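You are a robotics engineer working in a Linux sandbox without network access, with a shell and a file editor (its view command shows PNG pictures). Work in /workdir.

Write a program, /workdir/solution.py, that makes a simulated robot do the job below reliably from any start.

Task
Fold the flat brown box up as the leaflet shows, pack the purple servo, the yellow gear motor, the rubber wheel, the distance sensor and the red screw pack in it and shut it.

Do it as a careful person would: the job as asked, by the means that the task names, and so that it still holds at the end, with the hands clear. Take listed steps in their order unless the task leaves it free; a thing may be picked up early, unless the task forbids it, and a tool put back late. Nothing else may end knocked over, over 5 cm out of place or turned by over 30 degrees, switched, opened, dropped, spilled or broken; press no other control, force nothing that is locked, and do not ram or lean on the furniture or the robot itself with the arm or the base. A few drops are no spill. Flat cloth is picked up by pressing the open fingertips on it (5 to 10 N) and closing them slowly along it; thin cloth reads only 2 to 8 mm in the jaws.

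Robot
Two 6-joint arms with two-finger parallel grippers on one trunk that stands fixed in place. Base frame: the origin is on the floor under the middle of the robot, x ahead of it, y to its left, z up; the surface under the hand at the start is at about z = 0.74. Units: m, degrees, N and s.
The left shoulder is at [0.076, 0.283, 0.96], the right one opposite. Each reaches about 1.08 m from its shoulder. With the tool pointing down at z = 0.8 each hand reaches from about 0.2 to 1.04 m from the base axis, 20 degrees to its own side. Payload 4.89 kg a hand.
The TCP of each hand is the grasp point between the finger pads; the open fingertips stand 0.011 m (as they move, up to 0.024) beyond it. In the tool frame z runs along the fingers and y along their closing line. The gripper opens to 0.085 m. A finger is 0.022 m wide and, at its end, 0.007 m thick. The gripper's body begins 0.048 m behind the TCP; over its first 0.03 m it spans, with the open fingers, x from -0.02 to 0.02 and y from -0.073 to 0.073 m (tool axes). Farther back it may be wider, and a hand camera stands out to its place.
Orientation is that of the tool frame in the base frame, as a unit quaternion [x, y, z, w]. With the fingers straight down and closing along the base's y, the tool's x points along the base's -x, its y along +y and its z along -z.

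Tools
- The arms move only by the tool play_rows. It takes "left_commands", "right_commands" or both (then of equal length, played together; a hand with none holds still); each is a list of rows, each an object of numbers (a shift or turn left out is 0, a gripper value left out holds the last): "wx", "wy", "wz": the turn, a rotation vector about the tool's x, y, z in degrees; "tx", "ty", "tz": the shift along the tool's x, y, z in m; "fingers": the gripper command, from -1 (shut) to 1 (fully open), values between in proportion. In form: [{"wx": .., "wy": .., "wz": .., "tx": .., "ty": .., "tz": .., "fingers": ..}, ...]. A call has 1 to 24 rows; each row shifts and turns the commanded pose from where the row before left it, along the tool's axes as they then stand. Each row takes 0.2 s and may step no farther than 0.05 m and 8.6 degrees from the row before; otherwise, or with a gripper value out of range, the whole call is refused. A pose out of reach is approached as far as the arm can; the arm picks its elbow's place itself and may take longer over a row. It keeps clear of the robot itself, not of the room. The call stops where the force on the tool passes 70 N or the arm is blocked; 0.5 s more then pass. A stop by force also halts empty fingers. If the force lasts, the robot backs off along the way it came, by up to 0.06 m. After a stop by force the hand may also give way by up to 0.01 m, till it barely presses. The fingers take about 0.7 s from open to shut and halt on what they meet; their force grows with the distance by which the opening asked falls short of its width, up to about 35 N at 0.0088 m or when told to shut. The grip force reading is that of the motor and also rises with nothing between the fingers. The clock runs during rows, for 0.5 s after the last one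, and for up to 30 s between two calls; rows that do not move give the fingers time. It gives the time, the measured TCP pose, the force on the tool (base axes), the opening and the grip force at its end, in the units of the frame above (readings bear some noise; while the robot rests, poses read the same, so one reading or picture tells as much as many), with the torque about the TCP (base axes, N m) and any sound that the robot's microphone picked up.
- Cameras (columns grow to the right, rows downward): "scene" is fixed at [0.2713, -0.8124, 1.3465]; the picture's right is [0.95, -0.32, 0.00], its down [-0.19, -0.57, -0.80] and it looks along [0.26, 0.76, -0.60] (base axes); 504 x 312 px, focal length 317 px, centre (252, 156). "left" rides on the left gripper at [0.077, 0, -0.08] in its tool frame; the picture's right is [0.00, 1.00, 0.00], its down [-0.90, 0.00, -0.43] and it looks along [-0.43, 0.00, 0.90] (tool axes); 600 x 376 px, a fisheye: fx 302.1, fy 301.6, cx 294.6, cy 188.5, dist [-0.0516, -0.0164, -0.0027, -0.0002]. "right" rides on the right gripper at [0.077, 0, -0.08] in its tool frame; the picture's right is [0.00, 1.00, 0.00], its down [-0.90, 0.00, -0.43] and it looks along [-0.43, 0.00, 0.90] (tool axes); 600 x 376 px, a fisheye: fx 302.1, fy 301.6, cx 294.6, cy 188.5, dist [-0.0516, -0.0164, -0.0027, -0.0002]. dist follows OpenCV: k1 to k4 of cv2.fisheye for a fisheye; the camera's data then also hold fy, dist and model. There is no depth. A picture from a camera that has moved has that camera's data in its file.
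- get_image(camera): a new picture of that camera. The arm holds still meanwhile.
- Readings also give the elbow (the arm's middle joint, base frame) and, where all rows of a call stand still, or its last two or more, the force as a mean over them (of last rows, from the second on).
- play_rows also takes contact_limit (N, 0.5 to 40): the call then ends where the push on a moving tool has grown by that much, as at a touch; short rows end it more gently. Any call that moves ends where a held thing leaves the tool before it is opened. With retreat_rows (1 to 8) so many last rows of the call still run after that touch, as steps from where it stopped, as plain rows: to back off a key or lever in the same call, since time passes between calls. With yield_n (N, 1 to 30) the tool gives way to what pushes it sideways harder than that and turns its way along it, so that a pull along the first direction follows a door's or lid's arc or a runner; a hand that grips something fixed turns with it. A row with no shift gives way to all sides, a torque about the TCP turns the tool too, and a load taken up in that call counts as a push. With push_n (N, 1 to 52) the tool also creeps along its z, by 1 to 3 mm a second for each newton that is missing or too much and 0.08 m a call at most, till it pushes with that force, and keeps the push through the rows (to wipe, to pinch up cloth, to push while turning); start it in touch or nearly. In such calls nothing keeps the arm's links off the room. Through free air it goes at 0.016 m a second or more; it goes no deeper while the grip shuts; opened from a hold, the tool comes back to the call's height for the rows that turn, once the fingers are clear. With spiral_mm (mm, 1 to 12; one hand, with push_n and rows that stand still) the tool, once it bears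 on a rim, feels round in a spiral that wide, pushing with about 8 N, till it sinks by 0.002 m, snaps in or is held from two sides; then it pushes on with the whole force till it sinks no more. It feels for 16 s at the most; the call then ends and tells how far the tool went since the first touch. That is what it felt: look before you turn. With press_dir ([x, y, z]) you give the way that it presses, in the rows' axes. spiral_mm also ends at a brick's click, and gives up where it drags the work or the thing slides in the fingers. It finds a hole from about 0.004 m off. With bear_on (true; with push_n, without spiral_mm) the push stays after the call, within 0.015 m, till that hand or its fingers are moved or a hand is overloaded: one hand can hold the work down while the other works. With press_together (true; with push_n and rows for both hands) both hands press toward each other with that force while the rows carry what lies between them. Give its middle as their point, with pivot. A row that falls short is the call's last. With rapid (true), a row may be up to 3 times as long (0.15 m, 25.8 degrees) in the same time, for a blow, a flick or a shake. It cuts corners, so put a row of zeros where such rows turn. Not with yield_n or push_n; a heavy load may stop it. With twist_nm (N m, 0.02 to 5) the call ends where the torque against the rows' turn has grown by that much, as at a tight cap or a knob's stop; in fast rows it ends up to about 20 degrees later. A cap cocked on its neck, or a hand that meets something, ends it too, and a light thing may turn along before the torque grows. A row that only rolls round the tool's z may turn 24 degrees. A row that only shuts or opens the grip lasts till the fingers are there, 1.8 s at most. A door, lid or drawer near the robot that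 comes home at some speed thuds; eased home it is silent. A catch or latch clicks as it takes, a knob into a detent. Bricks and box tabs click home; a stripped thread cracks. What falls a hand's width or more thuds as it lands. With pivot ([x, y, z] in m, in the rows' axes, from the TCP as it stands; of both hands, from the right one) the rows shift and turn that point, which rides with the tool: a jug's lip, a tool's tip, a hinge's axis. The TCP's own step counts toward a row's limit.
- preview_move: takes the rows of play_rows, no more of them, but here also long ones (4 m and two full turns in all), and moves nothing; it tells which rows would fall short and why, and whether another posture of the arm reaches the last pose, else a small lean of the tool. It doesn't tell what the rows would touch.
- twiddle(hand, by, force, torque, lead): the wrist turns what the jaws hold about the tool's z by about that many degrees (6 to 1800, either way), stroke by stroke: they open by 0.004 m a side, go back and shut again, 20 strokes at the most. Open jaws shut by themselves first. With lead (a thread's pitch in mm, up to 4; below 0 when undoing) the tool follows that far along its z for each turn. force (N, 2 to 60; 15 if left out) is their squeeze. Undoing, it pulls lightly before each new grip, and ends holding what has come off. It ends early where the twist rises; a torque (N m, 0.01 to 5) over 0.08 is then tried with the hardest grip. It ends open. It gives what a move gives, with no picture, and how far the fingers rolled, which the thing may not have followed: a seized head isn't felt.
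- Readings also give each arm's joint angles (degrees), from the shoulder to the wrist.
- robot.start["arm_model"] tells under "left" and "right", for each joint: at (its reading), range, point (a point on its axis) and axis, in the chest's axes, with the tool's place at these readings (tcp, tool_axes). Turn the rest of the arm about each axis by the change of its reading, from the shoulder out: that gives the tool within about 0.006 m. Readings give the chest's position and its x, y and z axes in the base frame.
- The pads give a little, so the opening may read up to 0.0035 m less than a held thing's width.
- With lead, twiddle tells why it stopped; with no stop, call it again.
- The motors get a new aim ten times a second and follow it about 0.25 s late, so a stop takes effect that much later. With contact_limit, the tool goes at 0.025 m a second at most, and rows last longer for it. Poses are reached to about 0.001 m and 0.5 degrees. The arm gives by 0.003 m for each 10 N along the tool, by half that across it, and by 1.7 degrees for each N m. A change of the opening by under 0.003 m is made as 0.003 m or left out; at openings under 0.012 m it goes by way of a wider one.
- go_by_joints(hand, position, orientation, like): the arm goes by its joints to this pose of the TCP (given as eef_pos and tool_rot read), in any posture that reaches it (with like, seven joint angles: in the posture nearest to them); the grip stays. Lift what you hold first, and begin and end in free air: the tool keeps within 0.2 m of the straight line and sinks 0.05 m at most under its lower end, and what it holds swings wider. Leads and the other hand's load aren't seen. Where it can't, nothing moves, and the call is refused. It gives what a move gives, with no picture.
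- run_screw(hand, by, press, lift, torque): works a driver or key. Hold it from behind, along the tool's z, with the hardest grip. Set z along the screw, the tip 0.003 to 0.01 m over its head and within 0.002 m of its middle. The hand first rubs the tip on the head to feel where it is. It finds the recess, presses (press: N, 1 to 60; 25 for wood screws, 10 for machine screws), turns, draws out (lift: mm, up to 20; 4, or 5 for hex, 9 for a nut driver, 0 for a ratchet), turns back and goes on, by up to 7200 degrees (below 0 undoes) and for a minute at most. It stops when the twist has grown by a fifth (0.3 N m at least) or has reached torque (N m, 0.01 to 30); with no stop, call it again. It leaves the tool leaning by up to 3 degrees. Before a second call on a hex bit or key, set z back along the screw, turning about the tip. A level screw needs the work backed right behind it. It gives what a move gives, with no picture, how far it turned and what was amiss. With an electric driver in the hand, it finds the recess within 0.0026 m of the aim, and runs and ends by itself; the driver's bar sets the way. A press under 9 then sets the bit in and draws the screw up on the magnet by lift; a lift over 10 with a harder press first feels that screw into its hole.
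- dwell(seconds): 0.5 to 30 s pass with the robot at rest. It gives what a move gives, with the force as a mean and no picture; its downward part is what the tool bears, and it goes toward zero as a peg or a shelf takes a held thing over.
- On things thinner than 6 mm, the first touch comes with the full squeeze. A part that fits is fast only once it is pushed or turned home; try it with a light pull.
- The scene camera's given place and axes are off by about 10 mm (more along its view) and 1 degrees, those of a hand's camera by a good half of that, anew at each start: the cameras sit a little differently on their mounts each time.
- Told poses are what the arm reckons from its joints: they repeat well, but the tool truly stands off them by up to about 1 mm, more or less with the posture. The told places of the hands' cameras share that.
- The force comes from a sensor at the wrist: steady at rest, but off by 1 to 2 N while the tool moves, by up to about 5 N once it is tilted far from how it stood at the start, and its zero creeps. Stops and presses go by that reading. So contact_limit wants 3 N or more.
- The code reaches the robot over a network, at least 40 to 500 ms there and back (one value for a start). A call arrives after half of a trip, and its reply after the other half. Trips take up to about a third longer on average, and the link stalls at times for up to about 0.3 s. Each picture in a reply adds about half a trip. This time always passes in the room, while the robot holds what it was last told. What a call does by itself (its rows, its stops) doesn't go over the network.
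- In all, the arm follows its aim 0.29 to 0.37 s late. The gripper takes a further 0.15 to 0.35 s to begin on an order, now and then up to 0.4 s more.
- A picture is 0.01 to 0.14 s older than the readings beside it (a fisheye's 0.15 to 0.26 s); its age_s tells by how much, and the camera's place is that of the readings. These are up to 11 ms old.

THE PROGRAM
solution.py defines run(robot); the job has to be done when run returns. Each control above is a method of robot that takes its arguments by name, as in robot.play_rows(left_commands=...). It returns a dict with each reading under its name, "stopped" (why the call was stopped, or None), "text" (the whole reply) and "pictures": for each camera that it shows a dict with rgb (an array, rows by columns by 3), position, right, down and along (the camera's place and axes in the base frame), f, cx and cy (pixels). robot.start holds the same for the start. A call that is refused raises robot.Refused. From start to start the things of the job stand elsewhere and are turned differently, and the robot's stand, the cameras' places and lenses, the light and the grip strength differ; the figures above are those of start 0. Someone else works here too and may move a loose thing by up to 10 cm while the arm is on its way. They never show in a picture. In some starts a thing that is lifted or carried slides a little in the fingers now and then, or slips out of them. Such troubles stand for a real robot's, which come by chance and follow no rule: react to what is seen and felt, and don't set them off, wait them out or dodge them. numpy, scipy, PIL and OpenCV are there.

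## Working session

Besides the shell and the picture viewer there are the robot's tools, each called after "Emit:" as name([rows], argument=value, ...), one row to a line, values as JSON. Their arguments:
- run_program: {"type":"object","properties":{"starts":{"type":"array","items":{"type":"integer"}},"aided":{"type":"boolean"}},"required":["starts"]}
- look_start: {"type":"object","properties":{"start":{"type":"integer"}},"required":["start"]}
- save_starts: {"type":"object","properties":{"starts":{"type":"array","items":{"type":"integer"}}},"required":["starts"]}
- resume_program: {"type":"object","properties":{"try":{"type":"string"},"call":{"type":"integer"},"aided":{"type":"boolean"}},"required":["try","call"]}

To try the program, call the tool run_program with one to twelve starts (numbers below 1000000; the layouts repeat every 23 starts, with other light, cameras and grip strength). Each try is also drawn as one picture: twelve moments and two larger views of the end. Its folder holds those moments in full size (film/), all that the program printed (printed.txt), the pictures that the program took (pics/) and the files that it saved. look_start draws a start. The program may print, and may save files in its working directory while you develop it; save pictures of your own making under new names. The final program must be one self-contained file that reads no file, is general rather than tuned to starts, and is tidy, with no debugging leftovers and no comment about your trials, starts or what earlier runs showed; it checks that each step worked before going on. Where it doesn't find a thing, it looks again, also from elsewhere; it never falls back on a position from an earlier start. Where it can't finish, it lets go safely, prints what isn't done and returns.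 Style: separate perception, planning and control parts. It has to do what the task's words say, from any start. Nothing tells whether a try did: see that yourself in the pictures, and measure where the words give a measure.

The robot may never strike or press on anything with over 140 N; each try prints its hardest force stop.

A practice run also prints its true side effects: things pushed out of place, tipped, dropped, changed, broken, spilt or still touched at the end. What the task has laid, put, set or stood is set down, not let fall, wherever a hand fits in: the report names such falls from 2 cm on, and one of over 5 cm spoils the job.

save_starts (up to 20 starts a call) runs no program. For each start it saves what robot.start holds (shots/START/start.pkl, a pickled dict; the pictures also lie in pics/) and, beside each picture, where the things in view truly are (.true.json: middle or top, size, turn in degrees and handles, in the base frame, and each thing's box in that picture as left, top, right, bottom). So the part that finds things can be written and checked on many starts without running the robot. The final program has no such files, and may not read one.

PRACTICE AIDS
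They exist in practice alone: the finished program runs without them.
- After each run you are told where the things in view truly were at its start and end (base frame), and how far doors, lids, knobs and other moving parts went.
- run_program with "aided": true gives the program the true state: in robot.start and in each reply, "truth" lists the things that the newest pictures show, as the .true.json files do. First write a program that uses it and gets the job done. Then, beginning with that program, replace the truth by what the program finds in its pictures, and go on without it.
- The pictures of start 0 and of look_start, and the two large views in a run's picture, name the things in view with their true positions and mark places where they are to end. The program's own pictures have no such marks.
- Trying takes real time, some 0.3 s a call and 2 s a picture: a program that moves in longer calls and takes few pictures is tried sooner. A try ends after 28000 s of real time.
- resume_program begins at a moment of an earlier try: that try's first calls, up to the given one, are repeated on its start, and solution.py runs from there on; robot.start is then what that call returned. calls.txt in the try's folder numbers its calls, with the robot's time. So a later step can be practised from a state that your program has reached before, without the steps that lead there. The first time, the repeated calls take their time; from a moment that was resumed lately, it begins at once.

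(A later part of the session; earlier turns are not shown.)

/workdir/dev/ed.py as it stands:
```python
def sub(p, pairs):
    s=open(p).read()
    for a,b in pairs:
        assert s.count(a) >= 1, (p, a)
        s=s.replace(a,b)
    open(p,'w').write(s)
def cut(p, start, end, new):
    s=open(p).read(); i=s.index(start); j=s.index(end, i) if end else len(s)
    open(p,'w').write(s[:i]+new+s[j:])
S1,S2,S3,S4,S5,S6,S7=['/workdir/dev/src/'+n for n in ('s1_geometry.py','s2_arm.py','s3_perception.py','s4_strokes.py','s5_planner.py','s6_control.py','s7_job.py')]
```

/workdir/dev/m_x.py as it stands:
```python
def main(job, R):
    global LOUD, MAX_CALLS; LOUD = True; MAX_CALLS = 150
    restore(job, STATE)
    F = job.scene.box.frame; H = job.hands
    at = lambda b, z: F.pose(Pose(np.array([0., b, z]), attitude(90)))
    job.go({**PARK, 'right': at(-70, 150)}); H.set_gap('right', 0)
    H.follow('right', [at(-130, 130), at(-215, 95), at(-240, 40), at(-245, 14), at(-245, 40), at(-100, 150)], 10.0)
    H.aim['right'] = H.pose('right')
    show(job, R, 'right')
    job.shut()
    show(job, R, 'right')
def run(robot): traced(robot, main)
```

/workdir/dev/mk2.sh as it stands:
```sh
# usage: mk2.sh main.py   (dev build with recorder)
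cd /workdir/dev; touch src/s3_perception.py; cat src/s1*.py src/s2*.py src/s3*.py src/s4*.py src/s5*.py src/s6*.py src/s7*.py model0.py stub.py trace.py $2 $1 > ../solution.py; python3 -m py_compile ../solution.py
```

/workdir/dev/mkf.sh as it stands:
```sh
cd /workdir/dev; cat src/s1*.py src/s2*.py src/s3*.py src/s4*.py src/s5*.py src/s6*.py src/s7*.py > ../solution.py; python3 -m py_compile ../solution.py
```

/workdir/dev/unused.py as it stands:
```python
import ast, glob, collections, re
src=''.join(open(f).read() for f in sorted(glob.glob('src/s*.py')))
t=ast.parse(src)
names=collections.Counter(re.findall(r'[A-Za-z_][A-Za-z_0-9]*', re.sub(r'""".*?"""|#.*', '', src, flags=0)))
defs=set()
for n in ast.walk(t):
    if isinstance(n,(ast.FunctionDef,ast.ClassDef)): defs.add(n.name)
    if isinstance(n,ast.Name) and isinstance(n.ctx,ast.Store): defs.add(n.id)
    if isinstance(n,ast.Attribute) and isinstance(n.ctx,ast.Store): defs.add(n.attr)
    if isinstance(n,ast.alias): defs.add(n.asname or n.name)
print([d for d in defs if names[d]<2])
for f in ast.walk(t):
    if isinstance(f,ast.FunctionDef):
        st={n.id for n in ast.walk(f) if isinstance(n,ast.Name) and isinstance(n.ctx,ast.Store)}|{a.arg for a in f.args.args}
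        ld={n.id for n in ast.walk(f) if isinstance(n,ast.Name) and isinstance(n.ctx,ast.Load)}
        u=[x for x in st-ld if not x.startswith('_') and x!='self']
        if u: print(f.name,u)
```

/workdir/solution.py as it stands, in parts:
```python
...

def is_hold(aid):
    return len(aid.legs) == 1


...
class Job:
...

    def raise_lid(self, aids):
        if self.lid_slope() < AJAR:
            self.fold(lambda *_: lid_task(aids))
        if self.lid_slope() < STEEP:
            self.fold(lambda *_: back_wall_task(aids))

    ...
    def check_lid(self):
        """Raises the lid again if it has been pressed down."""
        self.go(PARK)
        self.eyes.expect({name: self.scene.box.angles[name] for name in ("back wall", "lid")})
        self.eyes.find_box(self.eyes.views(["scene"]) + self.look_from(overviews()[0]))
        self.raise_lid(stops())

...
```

Emit:
resume_program(try="090_start372", call=531, aided=true)

```text
start 372: the program ran to its end; ended at 1220 s after 76 calls; force stops 0; side effects: none; picture: runs/092_start372/film.png
truly, at the start (base frame, m): flat brown box middle [0.739, -0.155, 0.741], turned 168.0 degrees; purple servo middle [0.604, 0.093, 0.75], turned -44.0 degrees; flat brown box inside top [0.738, -0.157, 0.743], turned 168.0 degrees; yellow gear motor middle [0.983, -0.015, 0.749], turned 12.0 degrees; rubber wheel middle [0.709, 0.099, 0.749], turned -69.0 degrees; distance sensor middle [0.938, -0.116, 0.749], turned -22.0 degrees; red screw pack middle [0.782, 0.117, 0.749], turned -59.0 degrees; flat brown box back wall middle [0.714, -0.266, 0.741], turned to -0.0 degrees (shut 90.0, open 0.0); flat brown box lid middle [0.691, -0.371, 0.741], turned to 0.0 degrees (shut 90.0, open 0.0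); flat brown box right back ear middle [0.604, -0.241, 0.741], turned to 0.0 degrees (shut 90.0, open 0.0); flat brown box right lid wing middle [0.59, -0.352, 0.741], turned to 0.0 degrees (shut 90.0, open 0.0); flat brown box left back ear middle [0.825, -0.289, 0.741], turned to 0.0 degrees (shut 90.0, open 0.0); flat brown box left lid wing middle [0.791, -0.396, 0.741], turned to 0.0 degrees (shut 90.0, open 0.0); flat brown box right side middle [0.628, -0.131, 0.741], turned to -0.0 degrees (shut 90.0, open 0.0); flat brown box lid flap middle [0.669, -0.472, 0.741], turned to 0.0 degrees (shut 90.0, open 0.0); flat brown box left side middle [0.849, -0.179, 0.741], turned to -0.0 degrees (shut 90.0, open 0.0)
truly, at the end (base frame, m): flat brown box wall top middle [0.703, -0.038, 0.795], turned to 82.1 degrees (shut 90.0, open 0.0); flat brown box lid middle [0.685, -0.125, 0.791], turned to 92.0 degrees (shut 90.0, open 0.0); flat brown box inner wall middle [0.702, -0.042, 0.769], turned to 97.1 degrees (shut 90.0, open 0.0); flat brown box lid flap middle [0.701, -0.045, 0.766], turned to 88.3 degrees (shut 90.0, open 0.0); flat brown box front wall middle [0.703, -0.035, 0.768], turned to 89.5 degrees (shut 90.0, open 0.0); flat brown box left lid wing middle [0.766, -0.138, 0.771], turned to 91.3 degrees (shut 90.0, open 0.0); flat brown box right lid wing middle [0.605, -0.106, 0.77], turned to 90.0 degrees (shut 90.0, open 0.0); flat brown box left side middle [0.771, -0.137, 0.768], turned to 89.5 degrees (shut 90.0, open 0.0); flat brown box right side middle [0.601, -0.103, 0.768], turned to 89.5 degrees (shut 90.0, open 0.0); flat brown box back wall middle [0.669, -0.205, 0.768], turned to 90.3 degrees (shut 90.0, open 0.0)
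truly, parts that move: flat brown box back wall turns from 90 (shut) to 0 (open) degrees: -0 at the start, -0 to 90.5 on the way, 90.3 at the end; flat brown box lid turns from 90 (shut) to 0 (open) degrees: 0 at the start, 0 to 92 on the way, 92 at the end; flat brown box right back ear turns from 90 (shut) to 0 (open) degrees: 0 at the start, 0 to 90.1 on the way, 89.8 at the end; flat brown box right lid wing turns from 90 (shut) to 0 (open) degrees: 0 at the start, 0 to 90.1 on the way, 90 at the end; flat brown box left back ear turns from 90 (shut) to 0 (open) degrees: 0 at the start, 0 to 90 on the way, 90 at the end; flat brown box left lid wing turns from 90 (shut) to 0 (open) degrees: 0 at the start, 0 to 91.4 on the way, 91.3 at the end; flat brown box right side turns from 90 (shut) to 0 (open) degrees: -0 at the start, -0 to 89.5 on the way, 89.5 at the end; flat brown box lid flap turns from 90 (shut) to 0 (open) degrees: 0 at the start, 0 to 134.4 on the way, 88.3 at the end
 -1.0,-100.3,150.0 F -0,-0,-0 g0.0/26N fbe=88 nbe=87 bw=2 l=14 fw=91 nw=90 fs=89 ns=89 wt=82
#38 1145s bw=33/35 l=28/26 e0.7,1.0,0.1
#67 box moved 16 e1.5,0.1,0.0
#67 1202s bw=89/90 l=94/92 e1.5,0.1,0.0
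 -196.4,-489.2,329.2 F -0,-0,-0 g0.0/26N fbe=90 nbe=90 bw=90 l=92 fw=91 nw=90 fs=90 ns=90 wt=82 f=88 fw=90 iw=97 nfe=90
calls 76 sim 1220s real 150s cpu 12s
```

```bash
cd /workdir/dev; sed -i 's/at(-245, 14), at(-245, 40)/at(-245, 8), at(-280, 4), at(-280, 3), at(-250, 40)/' m_x.py; sh mk2.sh m_x.py state.py
```

```text
(no output)
```

Emit:
resume_program(try="090_start372", call=531, aided=true)

```text
start 372: the program ran to its end; ended at 1253 s after 94 calls; force stops 0; side effects: none; picture: runs/093_start372/film.png
truly, at the start (base frame, m): flat brown box middle [0.739, -0.155, 0.741], turned 168.0 degrees; purple servo middle [0.604, 0.093, 0.75], turned -44.0 degrees; flat brown box inside top [0.738, -0.157, 0.743], turned 168.0 degrees; yellow gear motor middle [0.983, -0.015, 0.749], turned 12.0 degrees; rubber wheel middle [0.709, 0.099, 0.749], turned -69.0 degrees; distance sensor middle [0.938, -0.116, 0.749], turned -22.0 degrees; red screw pack middle [0.782, 0.117, 0.749], turned -59.0 degrees; flat brown box back wall middle [0.714, -0.266, 0.741], turned to -0.0 degrees (shut 90.0, open 0.0); flat brown box lid middle [0.691, -0.371, 0.741], turned to 0.0 degrees (shut 90.0, open 0.0); flat brown box right back ear middle [0.604, -0.241, 0.741], turned to 0.0 degrees (shut 90.0, open 0.0); flat brown box right lid wing middle [0.59, -0.352, 0.741], turned to 0.0 degrees (shut 90.0, open 0.0); flat brown box left back ear middle [0.825, -0.289, 0.741], turned to 0.0 degrees (shut 90.0, open 0.0); flat brown box left lid wing middle [0.791, -0.396, 0.741], turned to 0.0 degrees (shut 90.0, open 0.0); flat brown box right side middle [0.628, -0.131, 0.741], turned to -0.0 degrees (shut 90.0, open 0.0); flat brown box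 lid flap middle [0.669, -0.472, 0.741], turned to 0.0 degrees (shut 90.0, open 0.0); flat brown box left side middle [0.849, -0.179, 0.741], turned to -0.0 degrees (shut 90.0, open 0.0)
truly, at the end (base frame, m): flat brown box wall top middle [0.701, -0.037, 0.795], turned to 82.1 degrees (shut 90.0, open 0.0); flat brown box lid middle [0.684, -0.124, 0.792], turned to 91.4 degrees (shut 90.0, open 0.0); flat brown box inner wall middle [0.701, -0.041, 0.769], turned to 97.1 degrees (shut 90.0, open 0.0); flat brown box lid flap middle [0.7, -0.044, 0.768], turned to 88.9 degrees (shut 90.0, open 0.0); flat brown box front wall middle [0.702, -0.034, 0.768], turned to 89.5 degrees (shut 90.0, open 0.0); flat brown box left lid wing middle [0.765, -0.137, 0.771], turned to 91.3 degrees (shut 90.0, open 0.0); flat brown box right lid wing middle [0.604, -0.105, 0.771], turned to 90.0 degrees (shut 90.0, open 0.0); flat brown box left side middle [0.77, -0.136, 0.768], turned to 89.4 degrees (shut 90.0, open 0.0); flat brown box right side middle [0.6, -0.103, 0.768], turned to 89.4 degrees (shut 90.0, open 0.0); flat brown box back wall middle [0.669, -0.204, 0.768], turned to 90.3 degrees (shut 90.0, open 0.0)
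truly, parts that move: flat brown box back wall turns from 90 (shut) to 0 (open) degrees: -0 at the start, -0 to 90.5 on the way, 90.3 at the end; flat brown box lid turns from 90 (shut) to 0 (open) degrees: 0 at the start, 0 to 91.4 on the way, 91.4 at the end; flat brown box right back ear turns from 90 (shut) to 0 (open) degrees: 0 at the start, 0 to 90.1 on the way, 89.8 at the end; flat brown box right lid wing turns from 90 (shut) to 0 (open) degrees: 0 at the start, 0 to 90.1 on the way, 90 at the end; flat brown box left back ear turns from 90 (shut) to 0 (open) degrees: 0 at the start, 0 to 90 on the way, 90 at the end; flat brown box left lid wing turns from 90 (shut) to 0 (open) degrees: 0 at the start, 0 to 91.4 on the way, 91.3 at the end; flat brown box right side turns from 90 (shut) to 0 (open) degrees: -0 at the start, -0 to 89.4 on the way, 89.4 at the end; flat brown box lid flap turns from 90 (shut) to 0 (open) degrees: 0 at the start, 0 to 134.4 on the way, 88.9 at the end
 -0.7,-99.0,150.0 F -0,-0,-0 g0.0/26N fbe=88 nbe=87 bw=1 fs=89 ns=89 l=7 fw=91 nw=90 wt=82
#37 1144s l=17/16 e-0.6,1.1,0.3
#56 1178s bw=31/1 l=26/18 e0.4,1.7,0.3
#85 box moved 15 e1.5,0.1,0.0
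#85 1237s bw=89/90 l=94/91 e1.5,0.1,0.0
 -198.0,-488.9,328.5 F 0,-1,-0 g0.0/26N fbe=90 nbe=90 bw=90 fs=89 ns=89 l=91 fw=91 nw=90 wt=82 f=89 fw=90 iw=97 nfe=90
calls 94 sim 1253s real 192s cpu 13s
```

```bash
cd /workdir/dev; python3 - <<'EOF'
from ed import *
sub(S4, [('''def is_hold(aid):
''', '''def is_hold(aid):
    """Tells an aid that pins the card down from one that moves in to stop the box."""
''')])
sub(S7, [('''    def raise_lid(self, aids):
''', '''    def raise_lid(self, aids):
        """Stands the lid up steeply, as far as it is not so already."""
'''), ('''        """Raises the lid again if it has been pressed down."""''', '''        """Raises the lid again if it has been pressed down; the parts leave no room to hold the floor."""''')])
EOF
diff -r src_v13 src; python3 unused.py; awk 'length>120{print FILENAME":"FNR}' src/*.py; sh mkf.sh; rm -rf src_v14; cp -r src src_v14; cp ../solution.py final_v14.py; grep -n "open(\|pickle\|truth\|time\." ../solution.py
```

```text
diff -r src_v13/s2_arm.py src/s2_arm.py
21a22
> BULK = np.where(np.isin(LINK_OF, list(LINK_SPHERES)), PADDED, RADIUS)   # only the hand may come close to card
diff -r src_v13/s4_strokes.py src/s4_strokes.py
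47a48,52
> def is_hold(aid):
>     """Tells an aid that pins the card down from one that moves in to stop the box."""
>     return len(aid.legs) == 1
> 
> 
160c165,174
< def lid_task():
---
> def in_front(points, lean):
>     return [Pose(np.array([0, b, z], float), attitude(90, lean, 90)) for b, z in points]
> 
> 
> def stops(*then):
>     """Ways to keep the box from sliding with the fingertips before its front wall, and any legs after that."""
>     return variants([in_front([(120, 45)], 45), in_front([(97, 36)], 45), *then], X, X, (0, 20, -20))
> 
> 
> def lid_task(aids):
164c178
<     return Task("push", variants(legs, Y, X, (0, 25, -25)), holds(FLOOR_SPOTS), family("back wall"),
---
>     return Task("push", variants(legs, Y, X, (0, 25, -25)), aids, family("back wall"),
168c182
< def back_wall_task():
---
> def back_wall_task(aids):
174c188
<     return Task("push", variants(legs, Y, X, (0, 25, -25)), holds(FLOOR_SPOTS), family("back wall"),
---
>     return Task("push", variants(legs, Y, X, (0, 25, -25)), aids, family("back wall"),
185,193c199,202
< 
<     def in_front(points, lean):
<         return [Pose(np.array([0, b, z], float), attitude(90, lean, 90)) for b, z in points]
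< 
<     aids = [in_front([(120, 45)], 45), in_front([(97, 36)], 45),
<             in_front([(140, 40), (150, 84)], 45) + in_front([(135, 84)], 8),
<             in_front([(102.5, 81.5), (97.5, 73.5), (91, 66.5), (82, 62)], 8), in_front([(80, 64)], 30),
<             in_front([(110, 75), (150, 100)], 30)]
<     return Task("push", variants(legs, Y, X, (0, 20, -20)), variants(aids, X, X, (0, 20, -20)), list(PANELS), [], X,
---
>     aids = stops(in_front([(140, 40), (150, 84)], 45) + in_front([(135, 84)], 8),
>                  in_front([(102.5, 81.5), (97.5, 73.5), (91, 66.5), (82, 62)], 8), in_front([(80, 64)], 30),
>                  in_front([(110, 75), (150, 100)], 30))
>     return Task("push", variants(legs, Y, X, (0, 20, -20)), aids, list(PANELS), [], X,
diff -r src_v13/s5_planner.py src/s5_planner.py
38d37
<         near = centres[..., -len(HAND_SPHERES):, :]
40c39
<         card = (distance_to(walls, near) - HAND_SPHERES[:, 3] + 1e3 * touching * FINGERS[-len(HAND_SPHERES):]).min(-1)
---
>         card = np.where(FINGERS & touching, 1e3, distance_to(walls, centres) - BULK).min(-1)
85c84
<         spots = np.array([aid.legs[0][0].p for aid in task.aids])
---
>         spots, stopping = np.array([aid.legs[0][0].p for aid in task.aids]), not is_hold(task.aids[0])
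92c91
<             aid_costs, aid_bodies = self.rate(other(hand), task.aids, box.frame, box.blocks(), not task.sweep)
---
>             aid_costs, aid_bodies = self.rate(other(hand), task.aids, box.frame, box.blocks(), stopping)
207c206,208
<             ways.append((round(room.min() - min(room[0] - 3, 0)), [first, *across, end]))
---
>             # Thin card can hide between the poses of the crossing, so it gets a wide berth there.
>             berth = 0.4 * (distance_to(walls, centres[len(upright):]) - RADIUS).min()
>             ways.append((round(min(room.min() - min(room[0] - 3, 0), berth)), [first, *across, end]))
diff -r src_v13/s7_job.py src/s7_job.py
5a6,7
> AJAR = 12.0         # the lid's slope from which a finger gets under its edge
> STEEP = 57.0        # the lid's slope from which a hand gets down behind it
111c113
<         for _ in range(TRIES):
---
>         for attempt in range(TRIES):
113,114c115,116
<             drag = self.planner.relocation(cost, lambda box: self.planner.pair(task, box, failed)[0])
<             if drag:
---
>             if (attempt < 2 or hand is None) and (
>                     drag := self.planner.relocation(cost, lambda box: self.planner.pair(task, box, failed)[0])):
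133a136,142
>     def steady(self, hand, aid):
>         self.hands.descend(hand, self.legs(aid)[0][0])
>         if is_hold(aid):
>             self.hands.bear_down(hand, HOLD_FORCE)
>         else:
>             self.hands.trace(hand, self.legs(aid)[1], limit=25)
> 
135c144
<         """One hand holds the card down while the other works. Retries fold farther, then in other ways."""
---
>         """One hand steadies the box while the other works. Retries fold farther, then in other ways."""
142,143c151
<             self.hands.descend(other(hand), self.legs(aid)[0][0])
<             self.hands.bear_down(other(hand), HOLD_FORCE)
---
>             self.steady(other(hand), aid)
225,226c233,243
<         self.fold(lambda *_: lid_task())
<         self.fold(lambda *_: back_wall_task())
---
>         self.raise_lid(holds(FLOOR_SPOTS))
> 
>     def lid_slope(self):
>         return self.scene.box.angles["back wall"] + self.scene.box.angles["lid"]
> 
>     def raise_lid(self, aids):
>         """Stands the lid up steeply, as far as it is not so already."""
>         if self.lid_slope() < AJAR:
>             self.fold(lambda *_: lid_task(aids))
>         if self.lid_slope() < STEEP:
>             self.fold(lambda *_: back_wall_task(aids))
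324a342,348
>     def check_lid(self):
>         """Raises the lid again if it has been pressed down; the parts leave no room to hold the floor."""
>         self.go(PARK)
>         self.eyes.expect({name: self.scene.box.angles[name] for name in ("back wall", "lid")})
>         self.eyes.find_box(self.eyes.views(["scene"]) + self.look_from(overviews()[0]))
>         self.raise_lid(stops())
> 
328a353
>             self.check_lid()
331,333c356,358
<             for mover, legs in ((other(hand), self.legs(aid)), (hand, self.legs(stroke))):
<                 self.hands.descend(mover, legs[0][0])
<                 self.hands.trace(mover, legs[1], limit=25)
---
>             self.steady(other(hand), aid)
>             self.hands.descend(hand, self.legs(stroke)[0][0])
>             self.hands.trace(hand, self.legs(stroke)[1], limit=25)
[]
```

Emit:
run_program(starts=[382,383,384,385,386,387,388,389,390,391,392,395])

```text
start 382: the program ran to its end; ended at 1242 s after 591 calls; force stops 1, the hardest at 70 N; side effects: none; picture: runs/094_start382/film.png
truly, at the start (base frame, m): flat brown box middle [0.484, -0.104, 0.741], turned -171.0 degrees; purple servo middle [0.376, 0.144, 0.75], turned -121.0 degrees; flat brown box inside top [0.484, -0.106, 0.743], turned -171.0 degrees; yellow gear motor middle [0.446, 0.158, 0.749], turned -82.0 degrees; rubber wheel middle [0.663, 0.051, 0.749], turned 17.0 degrees; distance sensor middle [0.721, -0.106, 0.749], turned -45.0 degrees; red screw pack middle [0.563, 0.155, 0.749], turned 103.0 degrees; box leaflet middle [0.797, -0.369, 0.873], turned -87.0 degrees; flat brown box left lid wing middle [0.621, -0.309, 0.741], turned to 0.0 degrees (shut 90.0, open 0.0); flat brown box left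 back ear middle [0.613, -0.197, 0.741], turned to 0.0 degrees (shut 90.0, open 0.0); flat brown box lid middle [0.519, -0.322, 0.741], turned to 0.0 degrees (shut 90.0, open 0.0); flat brown box back wall middle [0.502, -0.216, 0.741], turned to -0.0 degrees (shut 90.0, open 0.0); flat brown box lid flap middle [0.536, -0.424, 0.741], turned to 0.0 degrees (shut 90.0, open 0.0); flat brown box left side middle [0.596, -0.086, 0.741], turned to -0.0 degrees (shut 90.0, open 0.0); flat brown box right lid wing middle [0.418, -0.342, 0.741], turned to 0.0 degrees (shut 90.0, open 0.0); door lever middle [1.022, 0.411, 1.021], turned to -0.0 degrees (shut 0.0, open 40.0)
truly, at the end (base frame, m): 
truly, parts that move: flat brown box left lid wing turns from 90 (shut) to 0 (open) degrees: 0 at the start, 0 to 172 on the way, 91.7 at the end; flat brown box left back ear turns from 90 (shut) to 0 (open) degrees: 0 at the start, -38.2 to 169.5 on the way, 90 at the end; flat brown box lid turns from 90 (shut) to 0 (open) degrees: 0 at the start, -0.3 to 92.1 on the way, 92.1 at the end; flat brown box back wall turns from 90 (shut) to 0 (open) degrees: -0 at the start, -0.2 to 90.5 on the way, 90.2 at the end; flat brown box lid flap turns from 90 (shut) to 0 (open) degrees: 0 at the start, 0 to 134.5 on the way, 88.2 at the end; flat brown box left side turns from 90 (shut) to 0 (open) degrees: -0 at the start, -0 to 150.7 on the way, 89.5 at the end; flat brown box right lid wing turns from 90 (shut) to 0 (open) degrees: 0 at the start, 0 to 172 on the way, 91.3 at the end; door lever turns from 0 (shut) to 40 (open) degrees: -0 at the start, -0 to -0 on the way, -0 at the end
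The box is folded, packed and shut.

start 383: the program ran to its end; ended at 1098 s after 548 calls; force stops 0; side effects: none; picture: runs/094_start383/film.png
truly, at the start (base frame, m): flat brown box middle [0.4, -0.164, 0.741], turned -179.0 degrees; purple servo middle [0.257, 0.113, 0.75], turned -67.0 degrees; flat brown box inside top [0.4, -0.166, 0.743], turned -179.0 degrees; yellow gear motor middle [0.647, 0.106, 0.749], turned 78.0 degrees; rubber wheel middle [0.453, 0.151, 0.749], turned -132.0 degrees; distance sensor middle [0.577, 0.147, 0.749], turned -40.0 degrees; red screw pack middle [0.64, -0.045, 0.749], turned 106.0 degrees; box leaflet middle [0.724, -0.359, 0.873], turned -77.0 degrees; door lever middle [0.922, 0.412, 1.021], turned to -0.0 degrees (shut 0.0, open 40.0); flat brown box left lid wing middle [0.507, -0.387, 0.741], turned to 0.0 degrees (shut 90.0, open 0.0); flat brown box left back ear middle [0.515, -0.275, 0.741], turned to 0.0 degrees (shut 90.0, open 0.0); flat brown box left side middle [0.514, -0.163, 0.741], turned to -0.0 degrees (shut 90.0, open 0.0); flat brown box lid middle [0.404, -0.386, 0.741], turned to 0.0 degrees (shut 90.0, open 0.0); flat brown box back wall middle [0.402, -0.278, 0.741], turned to -0.0 degrees (shut 90.0, open 0.0); flat brown box lid flap middle [0.405, -0.489, 0.741], turned to 0.0 degrees (shut 90.0, open 0.0); flat brown box left front ear middle [0.512, -0.05, 0.741], turned to -0.0 degrees (shut 90.0, open 0.0)
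truly, at the end (base frame, m): 
truly, parts that move: door lever turns from 0 (shut) to 40 (open) degrees: -0 at the start, -0 to -0 on the way, -0 at the end; flat brown box left lid wing turns from 90 (shut) to 0 (open) degrees: 0 at the start, 0 to 172 on the way, 90.8 at the end; flat brown box left back ear turns from 90 (shut) to 0 (open) degrees: 0 at the start, -36.4 to 168.6 on the way, 89.8 at the end; flat brown box left side turns from 90 (shut) to 0 (open) degrees: -0 at the start, -0 to 150.3 on the way, 89.2 at the end; flat brown box lid turns from 90 (shut) to 0 (open) degrees: 0 at the start, -0.2 to 90 on the way, 90 at the end; flat brown box back wall turns from 90 (shut) to 0 (open) degrees: -0 at the start, -0.2 to 90.5 on the way, 90.3 at the end; flat brown box lid flap turns from 90 (shut) to 0 (open) degrees: 0 at the start, 0 to 135.5 on the way, 90.2 at the end; flat brown box left front ear turns from 90 (shut) to 0 (open) degrees: -0 at the start, -36.5 to 141.8 on the way, 89.6 at the end
The box is folded, packed and shut.

start 384: the program ran to its end; ended at 1111 s after 552 calls; force stops 0; side effects: none; picture: runs/094_start384/film.png
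truly, at the start (base frame, m): flat brown box middle [0.444, -0.041, 0.741], turned 166.0 degrees; purple servo middle [0.425, 0.252, 0.75], turned -133.0 degrees; flat brown box inside top [0.444, -0.043, 0.743], turned 166.0 degrees; yellow gear motor middle [0.648, 0.013, 0.749], turned 12.0 degrees; rubber wheel middle [0.683, 0.082, 0.749], turned 46.0 degrees; distance sensor middle [0.77, 0.067, 0.749], turned 134.0 degrees; red screw pack middle [0.664, 0.211, 0.749], turned 32.0 degrees; flat brown box left back ear middle [0.528, -0.177, 0.741], turned to 0.0 degrees (shut 90.0, open 0.0); flat brown box left lid wing middle [0.492, -0.284, 0.741], turned to 0.0 degrees (shut 90.0, open 0.0); box leaflet middle [0.813, -0.274, 0.873], turned -96.0 degrees; flat brown box left side middle [0.554, -0.068, 0.741], turned to -0.0 degrees (shut 90.0, open 0.0); flat brown box back wall middle [0.418, -0.152, 0.741], turned to -0.0 degrees (shut 90.0, open 0.0); flat brown box lid middle [0.393, -0.257, 0.741], turned to 0.0 degrees (shut 90.0, open 0.0); flat brown box left front ear middle [0.58, 0.042, 0.741], turned to -0.0 degrees (shut 90.0, open 0.0); flat brown box lid flap middle [0.368, -0.357, 0.741], turned to 0.0 degrees (shut 90.0, open 0.0); flat brown box inner wall middle [0.485, 0.126, 0.741], turned to -0.0 degrees (shut 90.0, open 0.0)
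truly, at the end (base frame, m): 
truly, parts that move: flat brown box left back ear turns from 90 (shut) to 0 (open) degrees: 0 at the start, -40.8 to 170.5 on the way, 89.7 at the end; flat brown box left lid wing turns from 90 (shut) to 0 (open) degrees: 0 at the start, 0 to 172 on the way, 91.3 at the end; flat brown box left side turns from 90 (shut) to 0 (open) degrees: -0 at the start, -0 to 151.5 on the way, 89.5 at the end; flat brown box back wall turns from 90 (shut) to 0 (open) degrees: -0 at the start, -0.2 to 90.5 on the way, 90.1 at the end; flat brown box lid turns from 90 (shut) to 0 (open) degrees: 0 at the start, -0.3 to 92.2 on the way, 92.2 at the end; flat brown box left front ear turns from 90 (shut) to 0 (open) degrees: -0 at the start, -40.8 to 143.5 on the way, 89.6 at the end; flat brown box lid flap turns from 90 (shut) to 0 (open) degrees: 0 at the start, 0 to 133.9 on the way, 88 at the end; flat brown box inner wall turns from 90 (shut) to 0 (open) degrees: -0 at the start, -0 to 109 on the way, 96.1 at the end
The box is folded, packed and shut.

start 385: the program ran to its end; ended at 1272 s after 562 calls; force stops 0; side effects: none; picture: runs/094_start385/film.png
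truly, at the start (base frame, m): flat brown box middle [0.369, -0.162, 0.741], turned 167.0 degrees; purple servo middle [0.266, 0.147, 0.75], turned 18.0 degrees; flat brown box inside top [0.368, -0.164, 0.743], turned 167.0 degrees; yellow gear motor middle [0.259, 0.062, 0.749], turned 152.0 degrees; rubber wheel middle [0.687, 0.069, 0.749], turned 57.0 degrees; distance sensor middle [0.59, -0.072, 0.749], turned -54.0 degrees; red screw pack middle [0.502, 0.164, 0.749], turned -111.0 degrees; flat brown box left side middle [0.479, -0.188, 0.741], turned to -0.0 degrees (shut 90.0, open 0.0); box leaflet middle [0.685, -0.358, 0.873], turned -76.0 degrees; flat brown box left back ear middle [0.452, -0.298, 0.741], turned to 0.0 degrees (shut 90.0, open 0.0); flat brown box back wall middle [0.342, -0.272, 0.741], turned to -0.0 degrees (shut 90.0, open 0.0); flat brown box left front ear middle [0.505, -0.079, 0.741], turned to -0.0 degrees (shut 90.0, open 0.0); flat brown box left lid wing middle [0.416, -0.405, 0.741], turned to 0.0 degrees (shut 90.0, open 0.0); flat brown box front wall middle [0.395, -0.052, 0.741], turned to -0.0 degrees (shut 90.0, open 0.0); flat brown box lid middle [0.317, -0.377, 0.741], turned to 0.0 degrees (shut 90.0, open 0.0); flat brown box wall top middle [0.402, -0.023, 0.741], turned to -0.0 degrees (shut 90.0, open 0.0)
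truly, at the end (base frame, m): box leaflet middle [0.685, -0.358, 0.873], turned -76.0 degrees
truly, parts that move: flat brown box left side turns from 90 (shut) to 0 (open) degrees: -0 at the start, -0 to 152.2 on the way, 89.5 at the end; flat brown box left back ear turns from 90 (shut) to 0 (open) degrees: 0 at the start, -43.2 to 167.6 on the way, 89.8 at the end; flat brown box back wall turns from 90 (shut) to 0 (open) degrees: -0 at the start, -0.3 to 90.5 on the way, 90.2 at the end; flat brown box left front ear turns from 90 (shut) to 0 (open) degrees: -0 at the start, -43.3 to 143.2 on the way, 89.6 at the end; flat brown box left lid wing turns from 90 (shut) to 0 (open) degrees: 0 at the start, 0 to 172 on the way, 91.6 at the end; flat brown box front wall turns from 90 (shut) to 0 (open) degrees: -0 at the start, -0 to 90 on the way, 89.5 at the end; flat brown box lid turns from 90 (shut) to 0 (open) degrees: 0 at the start, -0.1 to 92 on the way, 92 at the end; flat brown box wall top turns from 90 (shut) to 0 (open) degrees: -0 at the start, -0 to 129.8 on the way, 85.9 at the end
The box is folded, packed and shut.

start 386: the program ran to its end; ended at 1126 s after 589 calls; force stops 0; side effects: none; picture: runs/094_start386/film.png
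truly, at the start (base frame, m): flat brown box middle [0.651, -0.154, 0.741], turned -103.0 degrees; purple servo middle [0.424, 0.001, 0.75], turned 129.0 degrees; flat brown box inside top [0.653, -0.155, 0.743], turned -103.0 degrees; yellow gear motor middle [0.506, 0.108, 0.749], turned -153.0 degrees; rubber wheel middle [0.387, -0.052, 0.749], turned -146.0 degrees; distance sensor middle [0.634, 0.138, 0.749], turned -124.0 degrees; red screw pack middle [0.571, 0.218, 0.749], turned 144.0 degrees; door lever middle [0.644, 0.66, 1.021], turned to -0.0 degrees (shut 0.0, open 40.0); flat brown box right side middle [0.626, -0.265, 0.741], turned to -0.0 degrees (shut 90.0, open 0.0); flat brown box right back ear middle [0.735, -0.29, 0.741], turned to 0.0 degrees (shut 90.0, open 0.0); flat brown box back wall middle [0.762, -0.18, 0.741], turned to -0.0 degrees (shut 90.0, open 0.0); flat brown box right front ear middle [0.516, -0.239, 0.741], turned to -0.0 degrees (shut 90.0, open 0.0); flat brown box right lid wing middle [0.847, -0.305, 0.741], turned to 0.0 degrees (shut 90.0, open 0.0); flat brown box front wall middle [0.541, -0.129, 0.741], turned to -0.0 degrees (shut 90.0, open 0.0); flat brown box lid middle [0.867, -0.205, 0.741], turned to 0.0 degrees (shut 90.0, open 0.0); flat brown box wall top middle [0.512, -0.122, 0.741], turned to -0.0 degrees (shut 90.0, open 0.0)
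truly, at the end (base frame, m): door lever middle [0.644, 0.66, 1.021], turned to -0.0 degrees (shut 0.0, open 40.0); door middle [0.44, 0.864, 0.999], turned to 0.0 degrees (shut 0.0, open 100.0)
truly, parts that move: door lever turns from 0 (shut) to 40 (open) degrees: -0 at the start, -0 to -0 on the way, -0 at the end; flat brown box right side turns from 90 (shut) to 0 (open) degrees: -0 at the start, -0 to 160.2 on the way, 89.4 at the end; flat brown box right back ear turns from 90 (shut) to 0 (open) degrees: 0 at the start, -70.8 to 167.4 on the way, 89.8 at the end; flat brown box back wall turns from 90 (shut) to 0 (open) degrees: -0 at the start, -0.2 to 90.5 on the way, 90.3 at the end; flat brown box right front ear turns from 90 (shut) to 0 (open) degrees: -0 at the start, -70.9 to 142.1 on the way, 89.6 at the end; flat brown box right lid wing turns from 90 (shut) to 0 (open) degrees: 0 at the start, 0 to 172 on the way, 91.1 at the end; flat brown box front wall turns from 90 (shut) to 0 (open) degrees: -0 at the start, -0 to 90.1 on the way, 89.5 at the end; flat brown box lid turns from 90 (shut) to 0 (open) degrees: 0 at the start, -0.2 to 91.6 on the way, 91.6 at the end
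The box is folded, packed and shut.

start 387: the program ran to its end; ended at 1524 s after 606 calls; force stops 0; side effects: none; picture: runs/094_start387/film.png
truly, at the start (base frame, m): flat brown box middle [0.395, -0.163, 0.741], turned 166.0 degrees; purple servo middle [0.494, 0.146, 0.75], turned 19.0 degrees; flat brown box inside top [0.395, -0.164, 0.743], turned 166.0 degrees; yellow gear motor middle [0.368, 0.157, 0.749], turned -20.0 degrees; rubber wheel middle [0.646, 0.122, 0.749], turned -114.0 degrees; distance sensor middle [0.566, 0.162, 0.749], turned 142.0 degrees; red screw pack middle [0.5, 0.071, 0.749], turned -171.0 degrees; flat brown box left side middle [0.505, -0.189, 0.741], turned to -0.0 degrees (shut 90.0, open 0.0); flat brown box left front ear middle [0.532, -0.08, 0.741], turned to -0.0 degrees (shut 90.0, open 0.0); box leaflet middle [0.637, -0.346, 0.873], turned -95.0 degrees; flat brown box left back ear middle [0.479, -0.299, 0.741], turned to 0.0 degrees (shut 90.0, open 0.0); flat brown box front wall middle [0.422, -0.053, 0.741], turned to -0.0 degrees (shut 90.0, open 0.0); flat brown box wall top middle [0.429, -0.024, 0.741], turned to -0.0 degrees (shut 90.0, open 0.0); flat brown box inner wall middle [0.436, 0.005, 0.741], turned to -0.0 degrees (shut 90.0, open 0.0); flat brown box back wall middle [0.369, -0.273, 0.741], turned to -0.0 degrees (shut 90.0, open 0.0); door lever middle [0.922, 0.411, 1.021], turned to -0.0 degrees (shut 0.0, open 40.0)
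truly, at the end (base frame, m): box leaflet middle [0.637, -0.346, 0.873], turned -95.0 degrees
truly, parts that move: flat brown box left side turns from 90 (shut) to 0 (open) degrees: -0 at the start, -0 to 153.8 on the way, 89.5 at the end; flat brown box left front ear turns from 90 (shut) to 0 (open) degrees: -0 at the start, -49 to 141.6 on the way, 89.6 at the end; flat brown box left back ear turns from 90 (shut) to 0 (open) degrees: 0 at the start, -49 to 171.4 on the way, 90.6 at the end; flat brown box front wall turns from 90 (shut) to 0 (open) degrees: -0 at the start, -0 to 90 on the way, 89.5 at the end; flat brown box wall top turns from 90 (shut) to 0 (open) degrees: -0 at the start, -0 to 128.5 on the way, 84.8 at the end; flat brown box inner wall turns from 90 (shut) to 0 (open) degrees: -0 at the start, -0 to 108.2 on the way, 94.4 at the end; flat brown box back wall turns from 90 (shut) to 0 (open) degrees: -0 at the start, -0.2 to 90.5 on the way, 87.6 at the end; door lever turns from 0 (shut) to 40 (open) degrees: -0 at the start, -0 to -0 on the way, -0 at the end
The box is folded, packed and shut.

start 388: the program ran to its end; ended at 1092 s after 547 calls; force stops 0; side effects: none; picture: runs/094_start388/film.png
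truly, at the start (base frame, m): flat brown box middle [0.414, -0.138, 0.741], turned 165.0 degrees; purple servo middle [0.328, 0.112, 0.75], turned 115.0 degrees; flat brown box inside top [0.414, -0.14, 0.743], turned 165.0 degrees; yellow gear motor middle [0.633, 0.139, 0.749], turned -6.0 degrees; rubber wheel middle [0.65, 0.042, 0.749], turned 78.0 degrees; distance sensor middle [0.507, 0.106, 0.749], turned -4.0 degrees; red screw pack middle [0.431, 0.125, 0.749], turned -164.0 degrees; box leaflet middle [0.754, -0.294, 0.873], turned -80.0 degrees; door lever middle [0.972, 0.362, 1.021], turned to -0.0 degrees (shut 0.0, open 40.0); flat brown box left back ear middle [0.495, -0.276, 0.741], turned to 0.0 degrees (shut 90.0, open 0.0); flat brown box left side middle [0.524, -0.167, 0.741], turned to -0.0 degrees (shut 90.0, open 0.0); flat brown box left lid wing middle [0.456, -0.382, 0.741], turned to 0.0 degrees (shut 90.0, open 0.0); flat brown box back wall middle [0.385, -0.248, 0.741], turned to -0.0 degrees (shut 90.0, open 0.0); flat brown box left front ear middle [0.552, -0.058, 0.741], turned to -0.0 degrees (shut 90.0, open 0.0); flat brown box inner wall middle [0.459, 0.029, 0.741], turned to -0.0 degrees (shut 90.0, open 0.0); flat brown box lid middle [0.358, -0.352, 0.741], turned to 0.0 degrees (shut 90.0, open 0.0)
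truly, at the end (base frame, m): 
truly, parts that move: door lever turns from 0 (shut) to 40 (open) degrees: -0 at the start, -0 to -0 on the way, -0 at the end; flat brown box left back ear turns from 90 (shut) to 0 (open) degrees: 0 at the start, -46 to 169.3 on the way, 89.8 at the end; flat brown box left side turns from 90 (shut) to 0 (open) degrees: -0 at the start, -0 to 153 on the way, 89.5 at the end; flat brown box left lid wing turns from 90 (shut) to 0 (open) degrees: 0 at the start, 0 to 172 on the way, 90.4 at the end; flat brown box back wall turns from 90 (shut) to 0 (open) degrees: -0 at the start, -0.2 to 90.5 on the way, 90.3 at the end; flat brown box left front ear turns from 90 (shut) to 0 (open) degrees: -0 at the start, -46.1 to 144.8 on the way, 89.6 at the end; flat brown box inner wall turns from 90 (shut) to 0 (open) degrees: -0 at the start, -0 to 109.6 on the way, 96.4 at the end; flat brown box lid turns from 90 (shut) to 0 (open) degrees: 0 at the start, -0.2 to 92 on the way, 92 at the end
The box is folded, packed and shut.

start 389: the program ran to its end; ended at 1140 s after 581 calls; force stops 0; side effects: none; picture: runs/094_start389/film.png
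truly, at the start (base frame, m): flat brown box middle [0.482, -0.203, 0.741], turned -173.0 degrees; purple servo middle [0.432, 0.091, 0.75], turned -166.0 degrees; flat brown box inside top [0.482, -0.204, 0.743], turned -173.0 degrees; yellow gear motor middle [0.67, 0.01, 0.749], turned -45.0 degrees; rubber wheel middle [0.608, 0.229, 0.749], turned -177.0 degrees; distance sensor middle [0.529, 0.066, 0.749], turned -101.0 degrees; red screw pack middle [0.58, 0.146, 0.749], turned 147.0 degrees; box leaflet middle [0.77, -0.306, 0.873], turned -101.0 degrees; flat brown box left side middle [0.594, -0.189, 0.741], turned to -0.0 degrees (shut 90.0, open 0.0); flat brown box left back ear middle [0.607, -0.301, 0.741], turned to 0.0 degrees (shut 90.0, open 0.0); flat brown box left front ear middle [0.58, -0.077, 0.741], turned to -0.0 degrees (shut 90.0, open 0.0); flat brown box back wall middle [0.495, -0.315, 0.741], turned to -0.0 degrees (shut 90.0, open 0.0); flat brown box left lid wing middle [0.61, -0.413, 0.741], turned to 0.0 degrees (shut 90.0, open 0.0); flat brown box front wall middle [0.468, -0.09, 0.741], turned to -0.0 degrees (shut 90.0, open 0.0); flat brown box wall top middle [0.464, -0.06, 0.741], turned to -0.0 degrees (shut 90.0, open 0.0); flat brown box lid middle [0.508, -0.422, 0.741], turned to 0.0 degrees (shut 90.0, open 0.0)
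truly, at the end (base frame, m): 
truly, parts that move: flat brown box left side turns from 90 (shut) to 0 (open) degrees: -0 at the start, -0 to 152.5 on the way, 89.5 at the end; flat brown box left back ear turns from 90 (shut) to 0 (open) degrees: 0 at the start, -44.3 to 168.4 on the way, 89.8 at the end; flat brown box left front ear turns from 90 (shut) to 0 (open) degrees: -0 at the start, -44.3 to 144.1 on the way, 89.6 at the end; flat brown box back wall turns from 90 (shut) to 0 (open) degrees: -0 at the start, -0.2 to 90.5 on the way, 90.3 at the end; flat brown box left lid wing turns from 90 (shut) to 0 (open) degrees: 0 at the start, 0 to 172 on the way, 91.4 at the end; flat brown box front wall turns from 90 (shut) to 0 (open) degrees: -0 at the start, -0 to 90.7 on the way, 89.5 at the end; flat brown box wall top turns from 90 (shut) to 0 (open) degrees: -0 at the start, -0 to 129.7 on the way, 82.5 at the end; flat brown box lid turns from 90 (shut) to 0 (open) degrees: 0 at the start, -0.3 to 92 on the way, 92 at the end
The box is folded, packed and shut.

start 390: the program ran to its end; ended at 1293 s after 572 calls; force stops 0; side effects: none; picture: runs/094_start390/film.png
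truly, at the start (base frame, m): flat brown box middle [0.443, -0.217, 0.741], turned -159.0 degrees; purple servo middle [0.295, -0.002, 0.75], turned -138.0 degrees; flat brown box inside top [0.444, -0.218, 0.743], turned -159.0 degrees; yellow gear motor middle [0.431, 0.053, 0.749], turned 179.0 degrees; rubber wheel middle [0.675, 0.075, 0.749], turned 85.0 degrees; distance sensor middle [0.661, -0.182, 0.749], turned -77.0 degrees; red screw pack middle [0.701, -0.094, 0.749], turned 68.0 degrees; box leaflet middle [0.768, -0.496, 0.873], turned -89.0 degrees; flat brown box left lid wing middle [0.619, -0.39, 0.741], turned to 0.0 degrees (shut 90.0, open 0.0); flat brown box left back ear middle [0.589, -0.282, 0.741], turned to 0.0 degrees (shut 90.0, open 0.0); flat brown box lid middle [0.522, -0.424, 0.741], turned to 0.0 degrees (shut 90.0, open 0.0); flat brown box lid flap middle [0.559, -0.52, 0.741], turned to 0.0 degrees (shut 90.0, open 0.0); flat brown box left front ear middle [0.508, -0.071, 0.741], turned to -0.0 degrees (shut 90.0, open 0.0); flat brown box back wall middle [0.484, -0.323, 0.741], turned to -0.0 degrees (shut 90.0, open 0.0); flat brown box inner wall middle [0.381, -0.056, 0.741], turned to -0.0 degrees (shut 90.0, open 0.0); flat brown box left side middle [0.549, -0.176, 0.741], turned to -0.0 degrees (shut 90.0, open 0.0)
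truly, at the end (base frame, m): flat brown box inside top [0.393, -0.239, 0.743], turned -160.0 degrees; flat brown box back wall middle [0.422, -0.318, 0.768], turned to 90.1 degrees (shut 90.0, open 0.0); flat brown box lid middle [0.394, -0.242, 0.792], turned to 91.4 degrees (shut 90.0, open 0.0); flat brown box right lid wing middle [0.317, -0.267, 0.772], turned to 92.1 degrees (shut 90.0, open 0.0); flat brown box right side middle [0.311, -0.267, 0.768], turned to 89.4 degrees (shut 90.0, open 0.0)
truly, parts that move: flat brown box left lid wing turns from 90 (shut) to 0 (open) degrees: 0 at the start, 0 to 172 on the way, 88.3 at the end; flat brown box left back ear turns from 90 (shut) to 0 (open) degrees: 0 at the start, -40.7 to 169.4 on the way, 90 at the end; flat brown box lid turns from 90 (shut) to 0 (open) degrees: 0 at the start, -0.3 to 91.4 on the way, 91.4 at the end; flat brown box lid flap turns from 90 (shut) to 0 (open) degrees: 0 at the start, 0 to 134.7 on the way, 88.8 at the end; flat brown box left front ear turns from 90 (shut) to 0 (open) degrees: -0 at the start, -40.8 to 143.8 on the way, 89.6 at the end; flat brown box back wall turns from 90 (shut) to 0 (open) degrees: -0 at the start, -0.2 to 90.5 on the way, 90.1 at the end; flat brown box inner wall turns from 90 (shut) to 0 (open) degrees: -0 at the start, -0 to 108.2 on the way, 97 at the end; flat brown box left side turns from 90 (shut) to 0 (open) degrees: -0 at the start, -0 to 151.4 on the way, 89.4 at the end
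The box is folded, packed and shut.

start 391: the program ran to its end; ended at 1058 s after 552 calls; force stops 0; side effects: none; picture: runs/094_start391/film.png
truly, at the start (base frame, m): flat brown box middle [0.423, -0.108, 0.741], turned 172.0 degrees; purple servo middle [0.495, 0.163, 0.75], turned 114.0 degrees; flat brown box inside top [0.423, -0.11, 0.743], turned 172.0 degrees; yellow gear motor middle [0.727, 0.215, 0.749], turned 131.0 degrees; rubber wheel middle [0.597, 0.211, 0.749], turned 67.0 degrees; distance sensor middle [0.707, 0.033, 0.749], turned -121.0 degrees; red screw pack middle [0.629, -0.004, 0.749], turned 67.0 degrees; box leaflet middle [0.817, -0.257, 0.873], turned -87.0 degrees; flat brown box left back ear middle [0.52, -0.235, 0.741], turned to 0.0 degrees (shut 90.0, open 0.0); flat brown box left lid wing middle [0.494, -0.345, 0.741], turned to 0.0 degrees (shut 90.0, open 0.0); flat brown box left side middle [0.535, -0.124, 0.741], turned to -0.0 degrees (shut 90.0, open 0.0); door lever middle [1.022, 0.462, 1.021], turned to -0.0 degrees (shut 0.0, open 40.0); flat brown box lid middle [0.393, -0.327, 0.741], turned to 0.0 degrees (shut 90.0, open 0.0); flat brown box back wall middle [0.408, -0.22, 0.741], turned to -0.0 degrees (shut 90.0, open 0.0); flat brown box left front ear middle [0.551, -0.012, 0.741], turned to -0.0 degrees (shut 90.0, open 0.0); flat brown box lid flap middle [0.378, -0.43, 0.741], turned to 0.0 degrees (shut 90.0, open 0.0)
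truly, at the end (base frame, m): 
truly, parts that move: flat brown box left back ear turns from 90 (shut) to 0 (open) degrees: 0 at the start, -39.9 to 167.2 on the way, 89.8 at the end; flat brown box left lid wing turns from 90 (shut) to 0 (open) degrees: 0 at the start, 0 to 172 on the way, 90.7 at the end; flat brown box left side turns from 90 (shut) to 0 (open) degrees: -0 at the start, -0 to 151.2 on the way, 89.5 at the end; door lever turns from 0 (shut) to 40 (open) degrees: -0 at the start, -0 to -0 on the way, -0 at the end; flat brown box lid turns from 90 (shut) to 0 (open) degrees: 0 at the start, -0.3 to 92 on the way, 92 at the end; flat brown box back wall turns from 90 (shut) to 0 (open) degrees: -0 at the start, -0.2 to 90.5 on the way, 90.3 at the end; flat brown box left front ear turns from 90 (shut) to 0 (open) degrees: -0 at the start, -39.9 to 144 on the way, 89.6 at the end; flat brown box lid flap turns from 90 (shut) to 0 (open) degrees: 0 at the start, 0 to 134.5 on the way, 88.3 at the end
The box is folded, packed and shut.

start 392: the program ran to its end; ended at 1107 s after 559 calls; force stops 0; side effects: none; picture: runs/094_start392/film.png
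truly, at the start (base frame, m): flat brown box middle [0.432, -0.228, 0.741], turned -176.0 degrees; purple servo middle [0.319, 0.013, 0.75], turned -12.0 degrees; flat brown box inside top [0.432, -0.23, 0.743], turned -176.0 degrees; yellow gear motor middle [0.402, 0.032, 0.749], turned -97.0 degrees; rubber wheel middle [0.552, 0.039, 0.749], turned 135.0 degrees; distance sensor middle [0.652, -0.05, 0.749], turned -29.0 degrees; red screw pack middle [0.643, -0.203, 0.749], turned -178.0 degrees; flat brown box left back ear middle [0.552, -0.333, 0.741], turned to 0.0 degrees (shut 90.0, open 0.0); flat brown box left lid wing middle [0.549, -0.446, 0.741], turned to 0.0 degrees (shut 90.0, open 0.0); flat brown box back wall middle [0.439, -0.341, 0.741], turned to -0.0 degrees (shut 90.0, open 0.0); flat brown box lid middle [0.446, -0.449, 0.741], turned to 0.0 degrees (shut 90.0, open 0.0); flat brown box left side middle [0.545, -0.221, 0.741], turned to -0.0 degrees (shut 90.0, open 0.0); flat brown box left front ear middle [0.537, -0.108, 0.741], turned to -0.0 degrees (shut 90.0, open 0.0); flat brown box lid flap middle [0.453, -0.552, 0.741], turned to 0.0 degrees (shut 90.0, open 0.0); flat brown box right lid wing middle [0.344, -0.459, 0.741], turned to 0.0 degrees (shut 90.0, open 0.0); flat brown box right back ear middle [0.326, -0.348, 0.741], turned to 0.0 degrees (shut 90.0, open 0.0)
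truly, at the end (base frame, m): 
truly, parts that move: flat brown box left back ear turns from 90 (shut) to 0 (open) degrees: 0 at the start, -38.9 to 168.2 on the way, 89.8 at the end; flat brown box left lid wing turns from 90 (shut) to 0 (open) degrees: 0 at the start, 0 to 172 on the way, 91.1 at the end; flat brown box back wall turns from 90 (shut) to 0 (open) degrees: -0 at the start, -0.2 to 90.5 on the way, 90.3 at the end; flat brown box lid turns from 90 (shut) to 0 (open) degrees: 0 at the start, -0.2 to 91.5 on the way, 91.5 at the end; flat brown box left side turns from 90 (shut) to 0 (open) degrees: -0 at the start, -0 to 150.9 on the way, 89.4 at the end; flat brown box left front ear turns from 90 (shut) to 0 (open) degrees: -0 at the start, -38.9 to 143 on the way, 89.6 at the end; flat brown box lid flap turns from 90 (shut) to 0 (open) degrees: 0 at the start, 0 to 134.2 on the way, 88.8 at the end; flat brown box right lid wing turns from 90 (shut) to 0 (open) degrees: 0 at the start, 0 to 172 on the way, 90.4 at the end
The box is folded, packed and shut.

start 395: the program ran to its end; ended at 1496 s after 699 calls; force stops 0; side effects: none; picture: runs/094_start395/film.png
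truly, at the start (base frame, m): flat brown box middle [0.739, -0.155, 0.741], turned 168.0 degrees; purple servo middle [0.604, 0.093, 0.75], turned -44.0 degrees; flat brown box inside top [0.738, -0.157, 0.743], turned 168.0 degrees; yellow gear motor middle [0.983, -0.015, 0.749], turned 12.0 degrees; rubber wheel middle [0.709, 0.099, 0.749], turned -69.0 degrees; distance sensor middle [0.938, -0.117, 0.749], turned -22.0 degrees; red screw pack middle [0.782, 0.116, 0.749], turned -60.0 degrees; flat brown box right back ear middle [0.604, -0.241, 0.741], turned to 0.0 degrees (shut 90.0, open 0.0); flat brown box right side middle [0.628, -0.131, 0.741], turned to -0.0 degrees (shut 90.0, open 0.0); flat brown box right lid wing middle [0.59, -0.353, 0.741], turned to 0.0 degrees (shut 90.0, open 0.0); flat brown box back wall middle [0.714, -0.266, 0.741], turned to -0.0 degrees (shut 90.0, open 0.0); flat brown box lid middle [0.691, -0.371, 0.741], turned to 0.0 degrees (shut 90.0, open 0.0); flat brown box right front ear middle [0.652, -0.021, 0.741], turned to -0.0 degrees (shut 90.0, open 0.0); flat brown box inner wall middle [0.776, 0.013, 0.741], turned to -0.0 degrees (shut 90.0, open 0.0); flat brown box lid flap middle [0.669, -0.472, 0.741], turned to 0.0 degrees (shut 90.0, open 0.0); flat brown box front wall middle [0.763, -0.045, 0.741], turned to -0.0 degrees (shut 90.0, open 0.0)
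truly, at the end (base frame, m): 
truly, parts that move: flat brown box right back ear turns from 90 (shut) to 0 (open) degrees: 0 at the start, -70.8 to 170.1 on the way, 89.8 at the end; flat brown box right side turns from 90 (shut) to 0 (open) degrees: -0 at the start, -0 to 160.2 on the way, 89.3 at the end; flat brown box right lid wing turns from 90 (shut) to 0 (open) degrees: 0 at the start, 0 to 172 on the way, 91.4 at the end; flat brown box back wall turns from 90 (shut) to 0 (open) degrees: -0 at the start, -0.2 to 90.5 on the way, 90.3 at the end; flat brown box lid turns from 90 (shut) to 0 (open) degrees: 0 at the start, -0.2 to 90.6 on the way, 90.6 at the end; flat brown box right front ear turns from 90 (shut) to 0 (open) degrees: -0 at the start, -70.8 to 143.1 on the way, 89.6 at the end; flat brown box inner wall turns from 90 (shut) to 0 (open) degrees: -0 at the start, -0 to 109 on the way, 96.5 at the end; flat brown box lid flap turns from 90 (shut) to 0 (open) degrees: 0 at the start, 0 to 134.6 on the way, 89.7 at the end
The box is folded, packed and shut.
```

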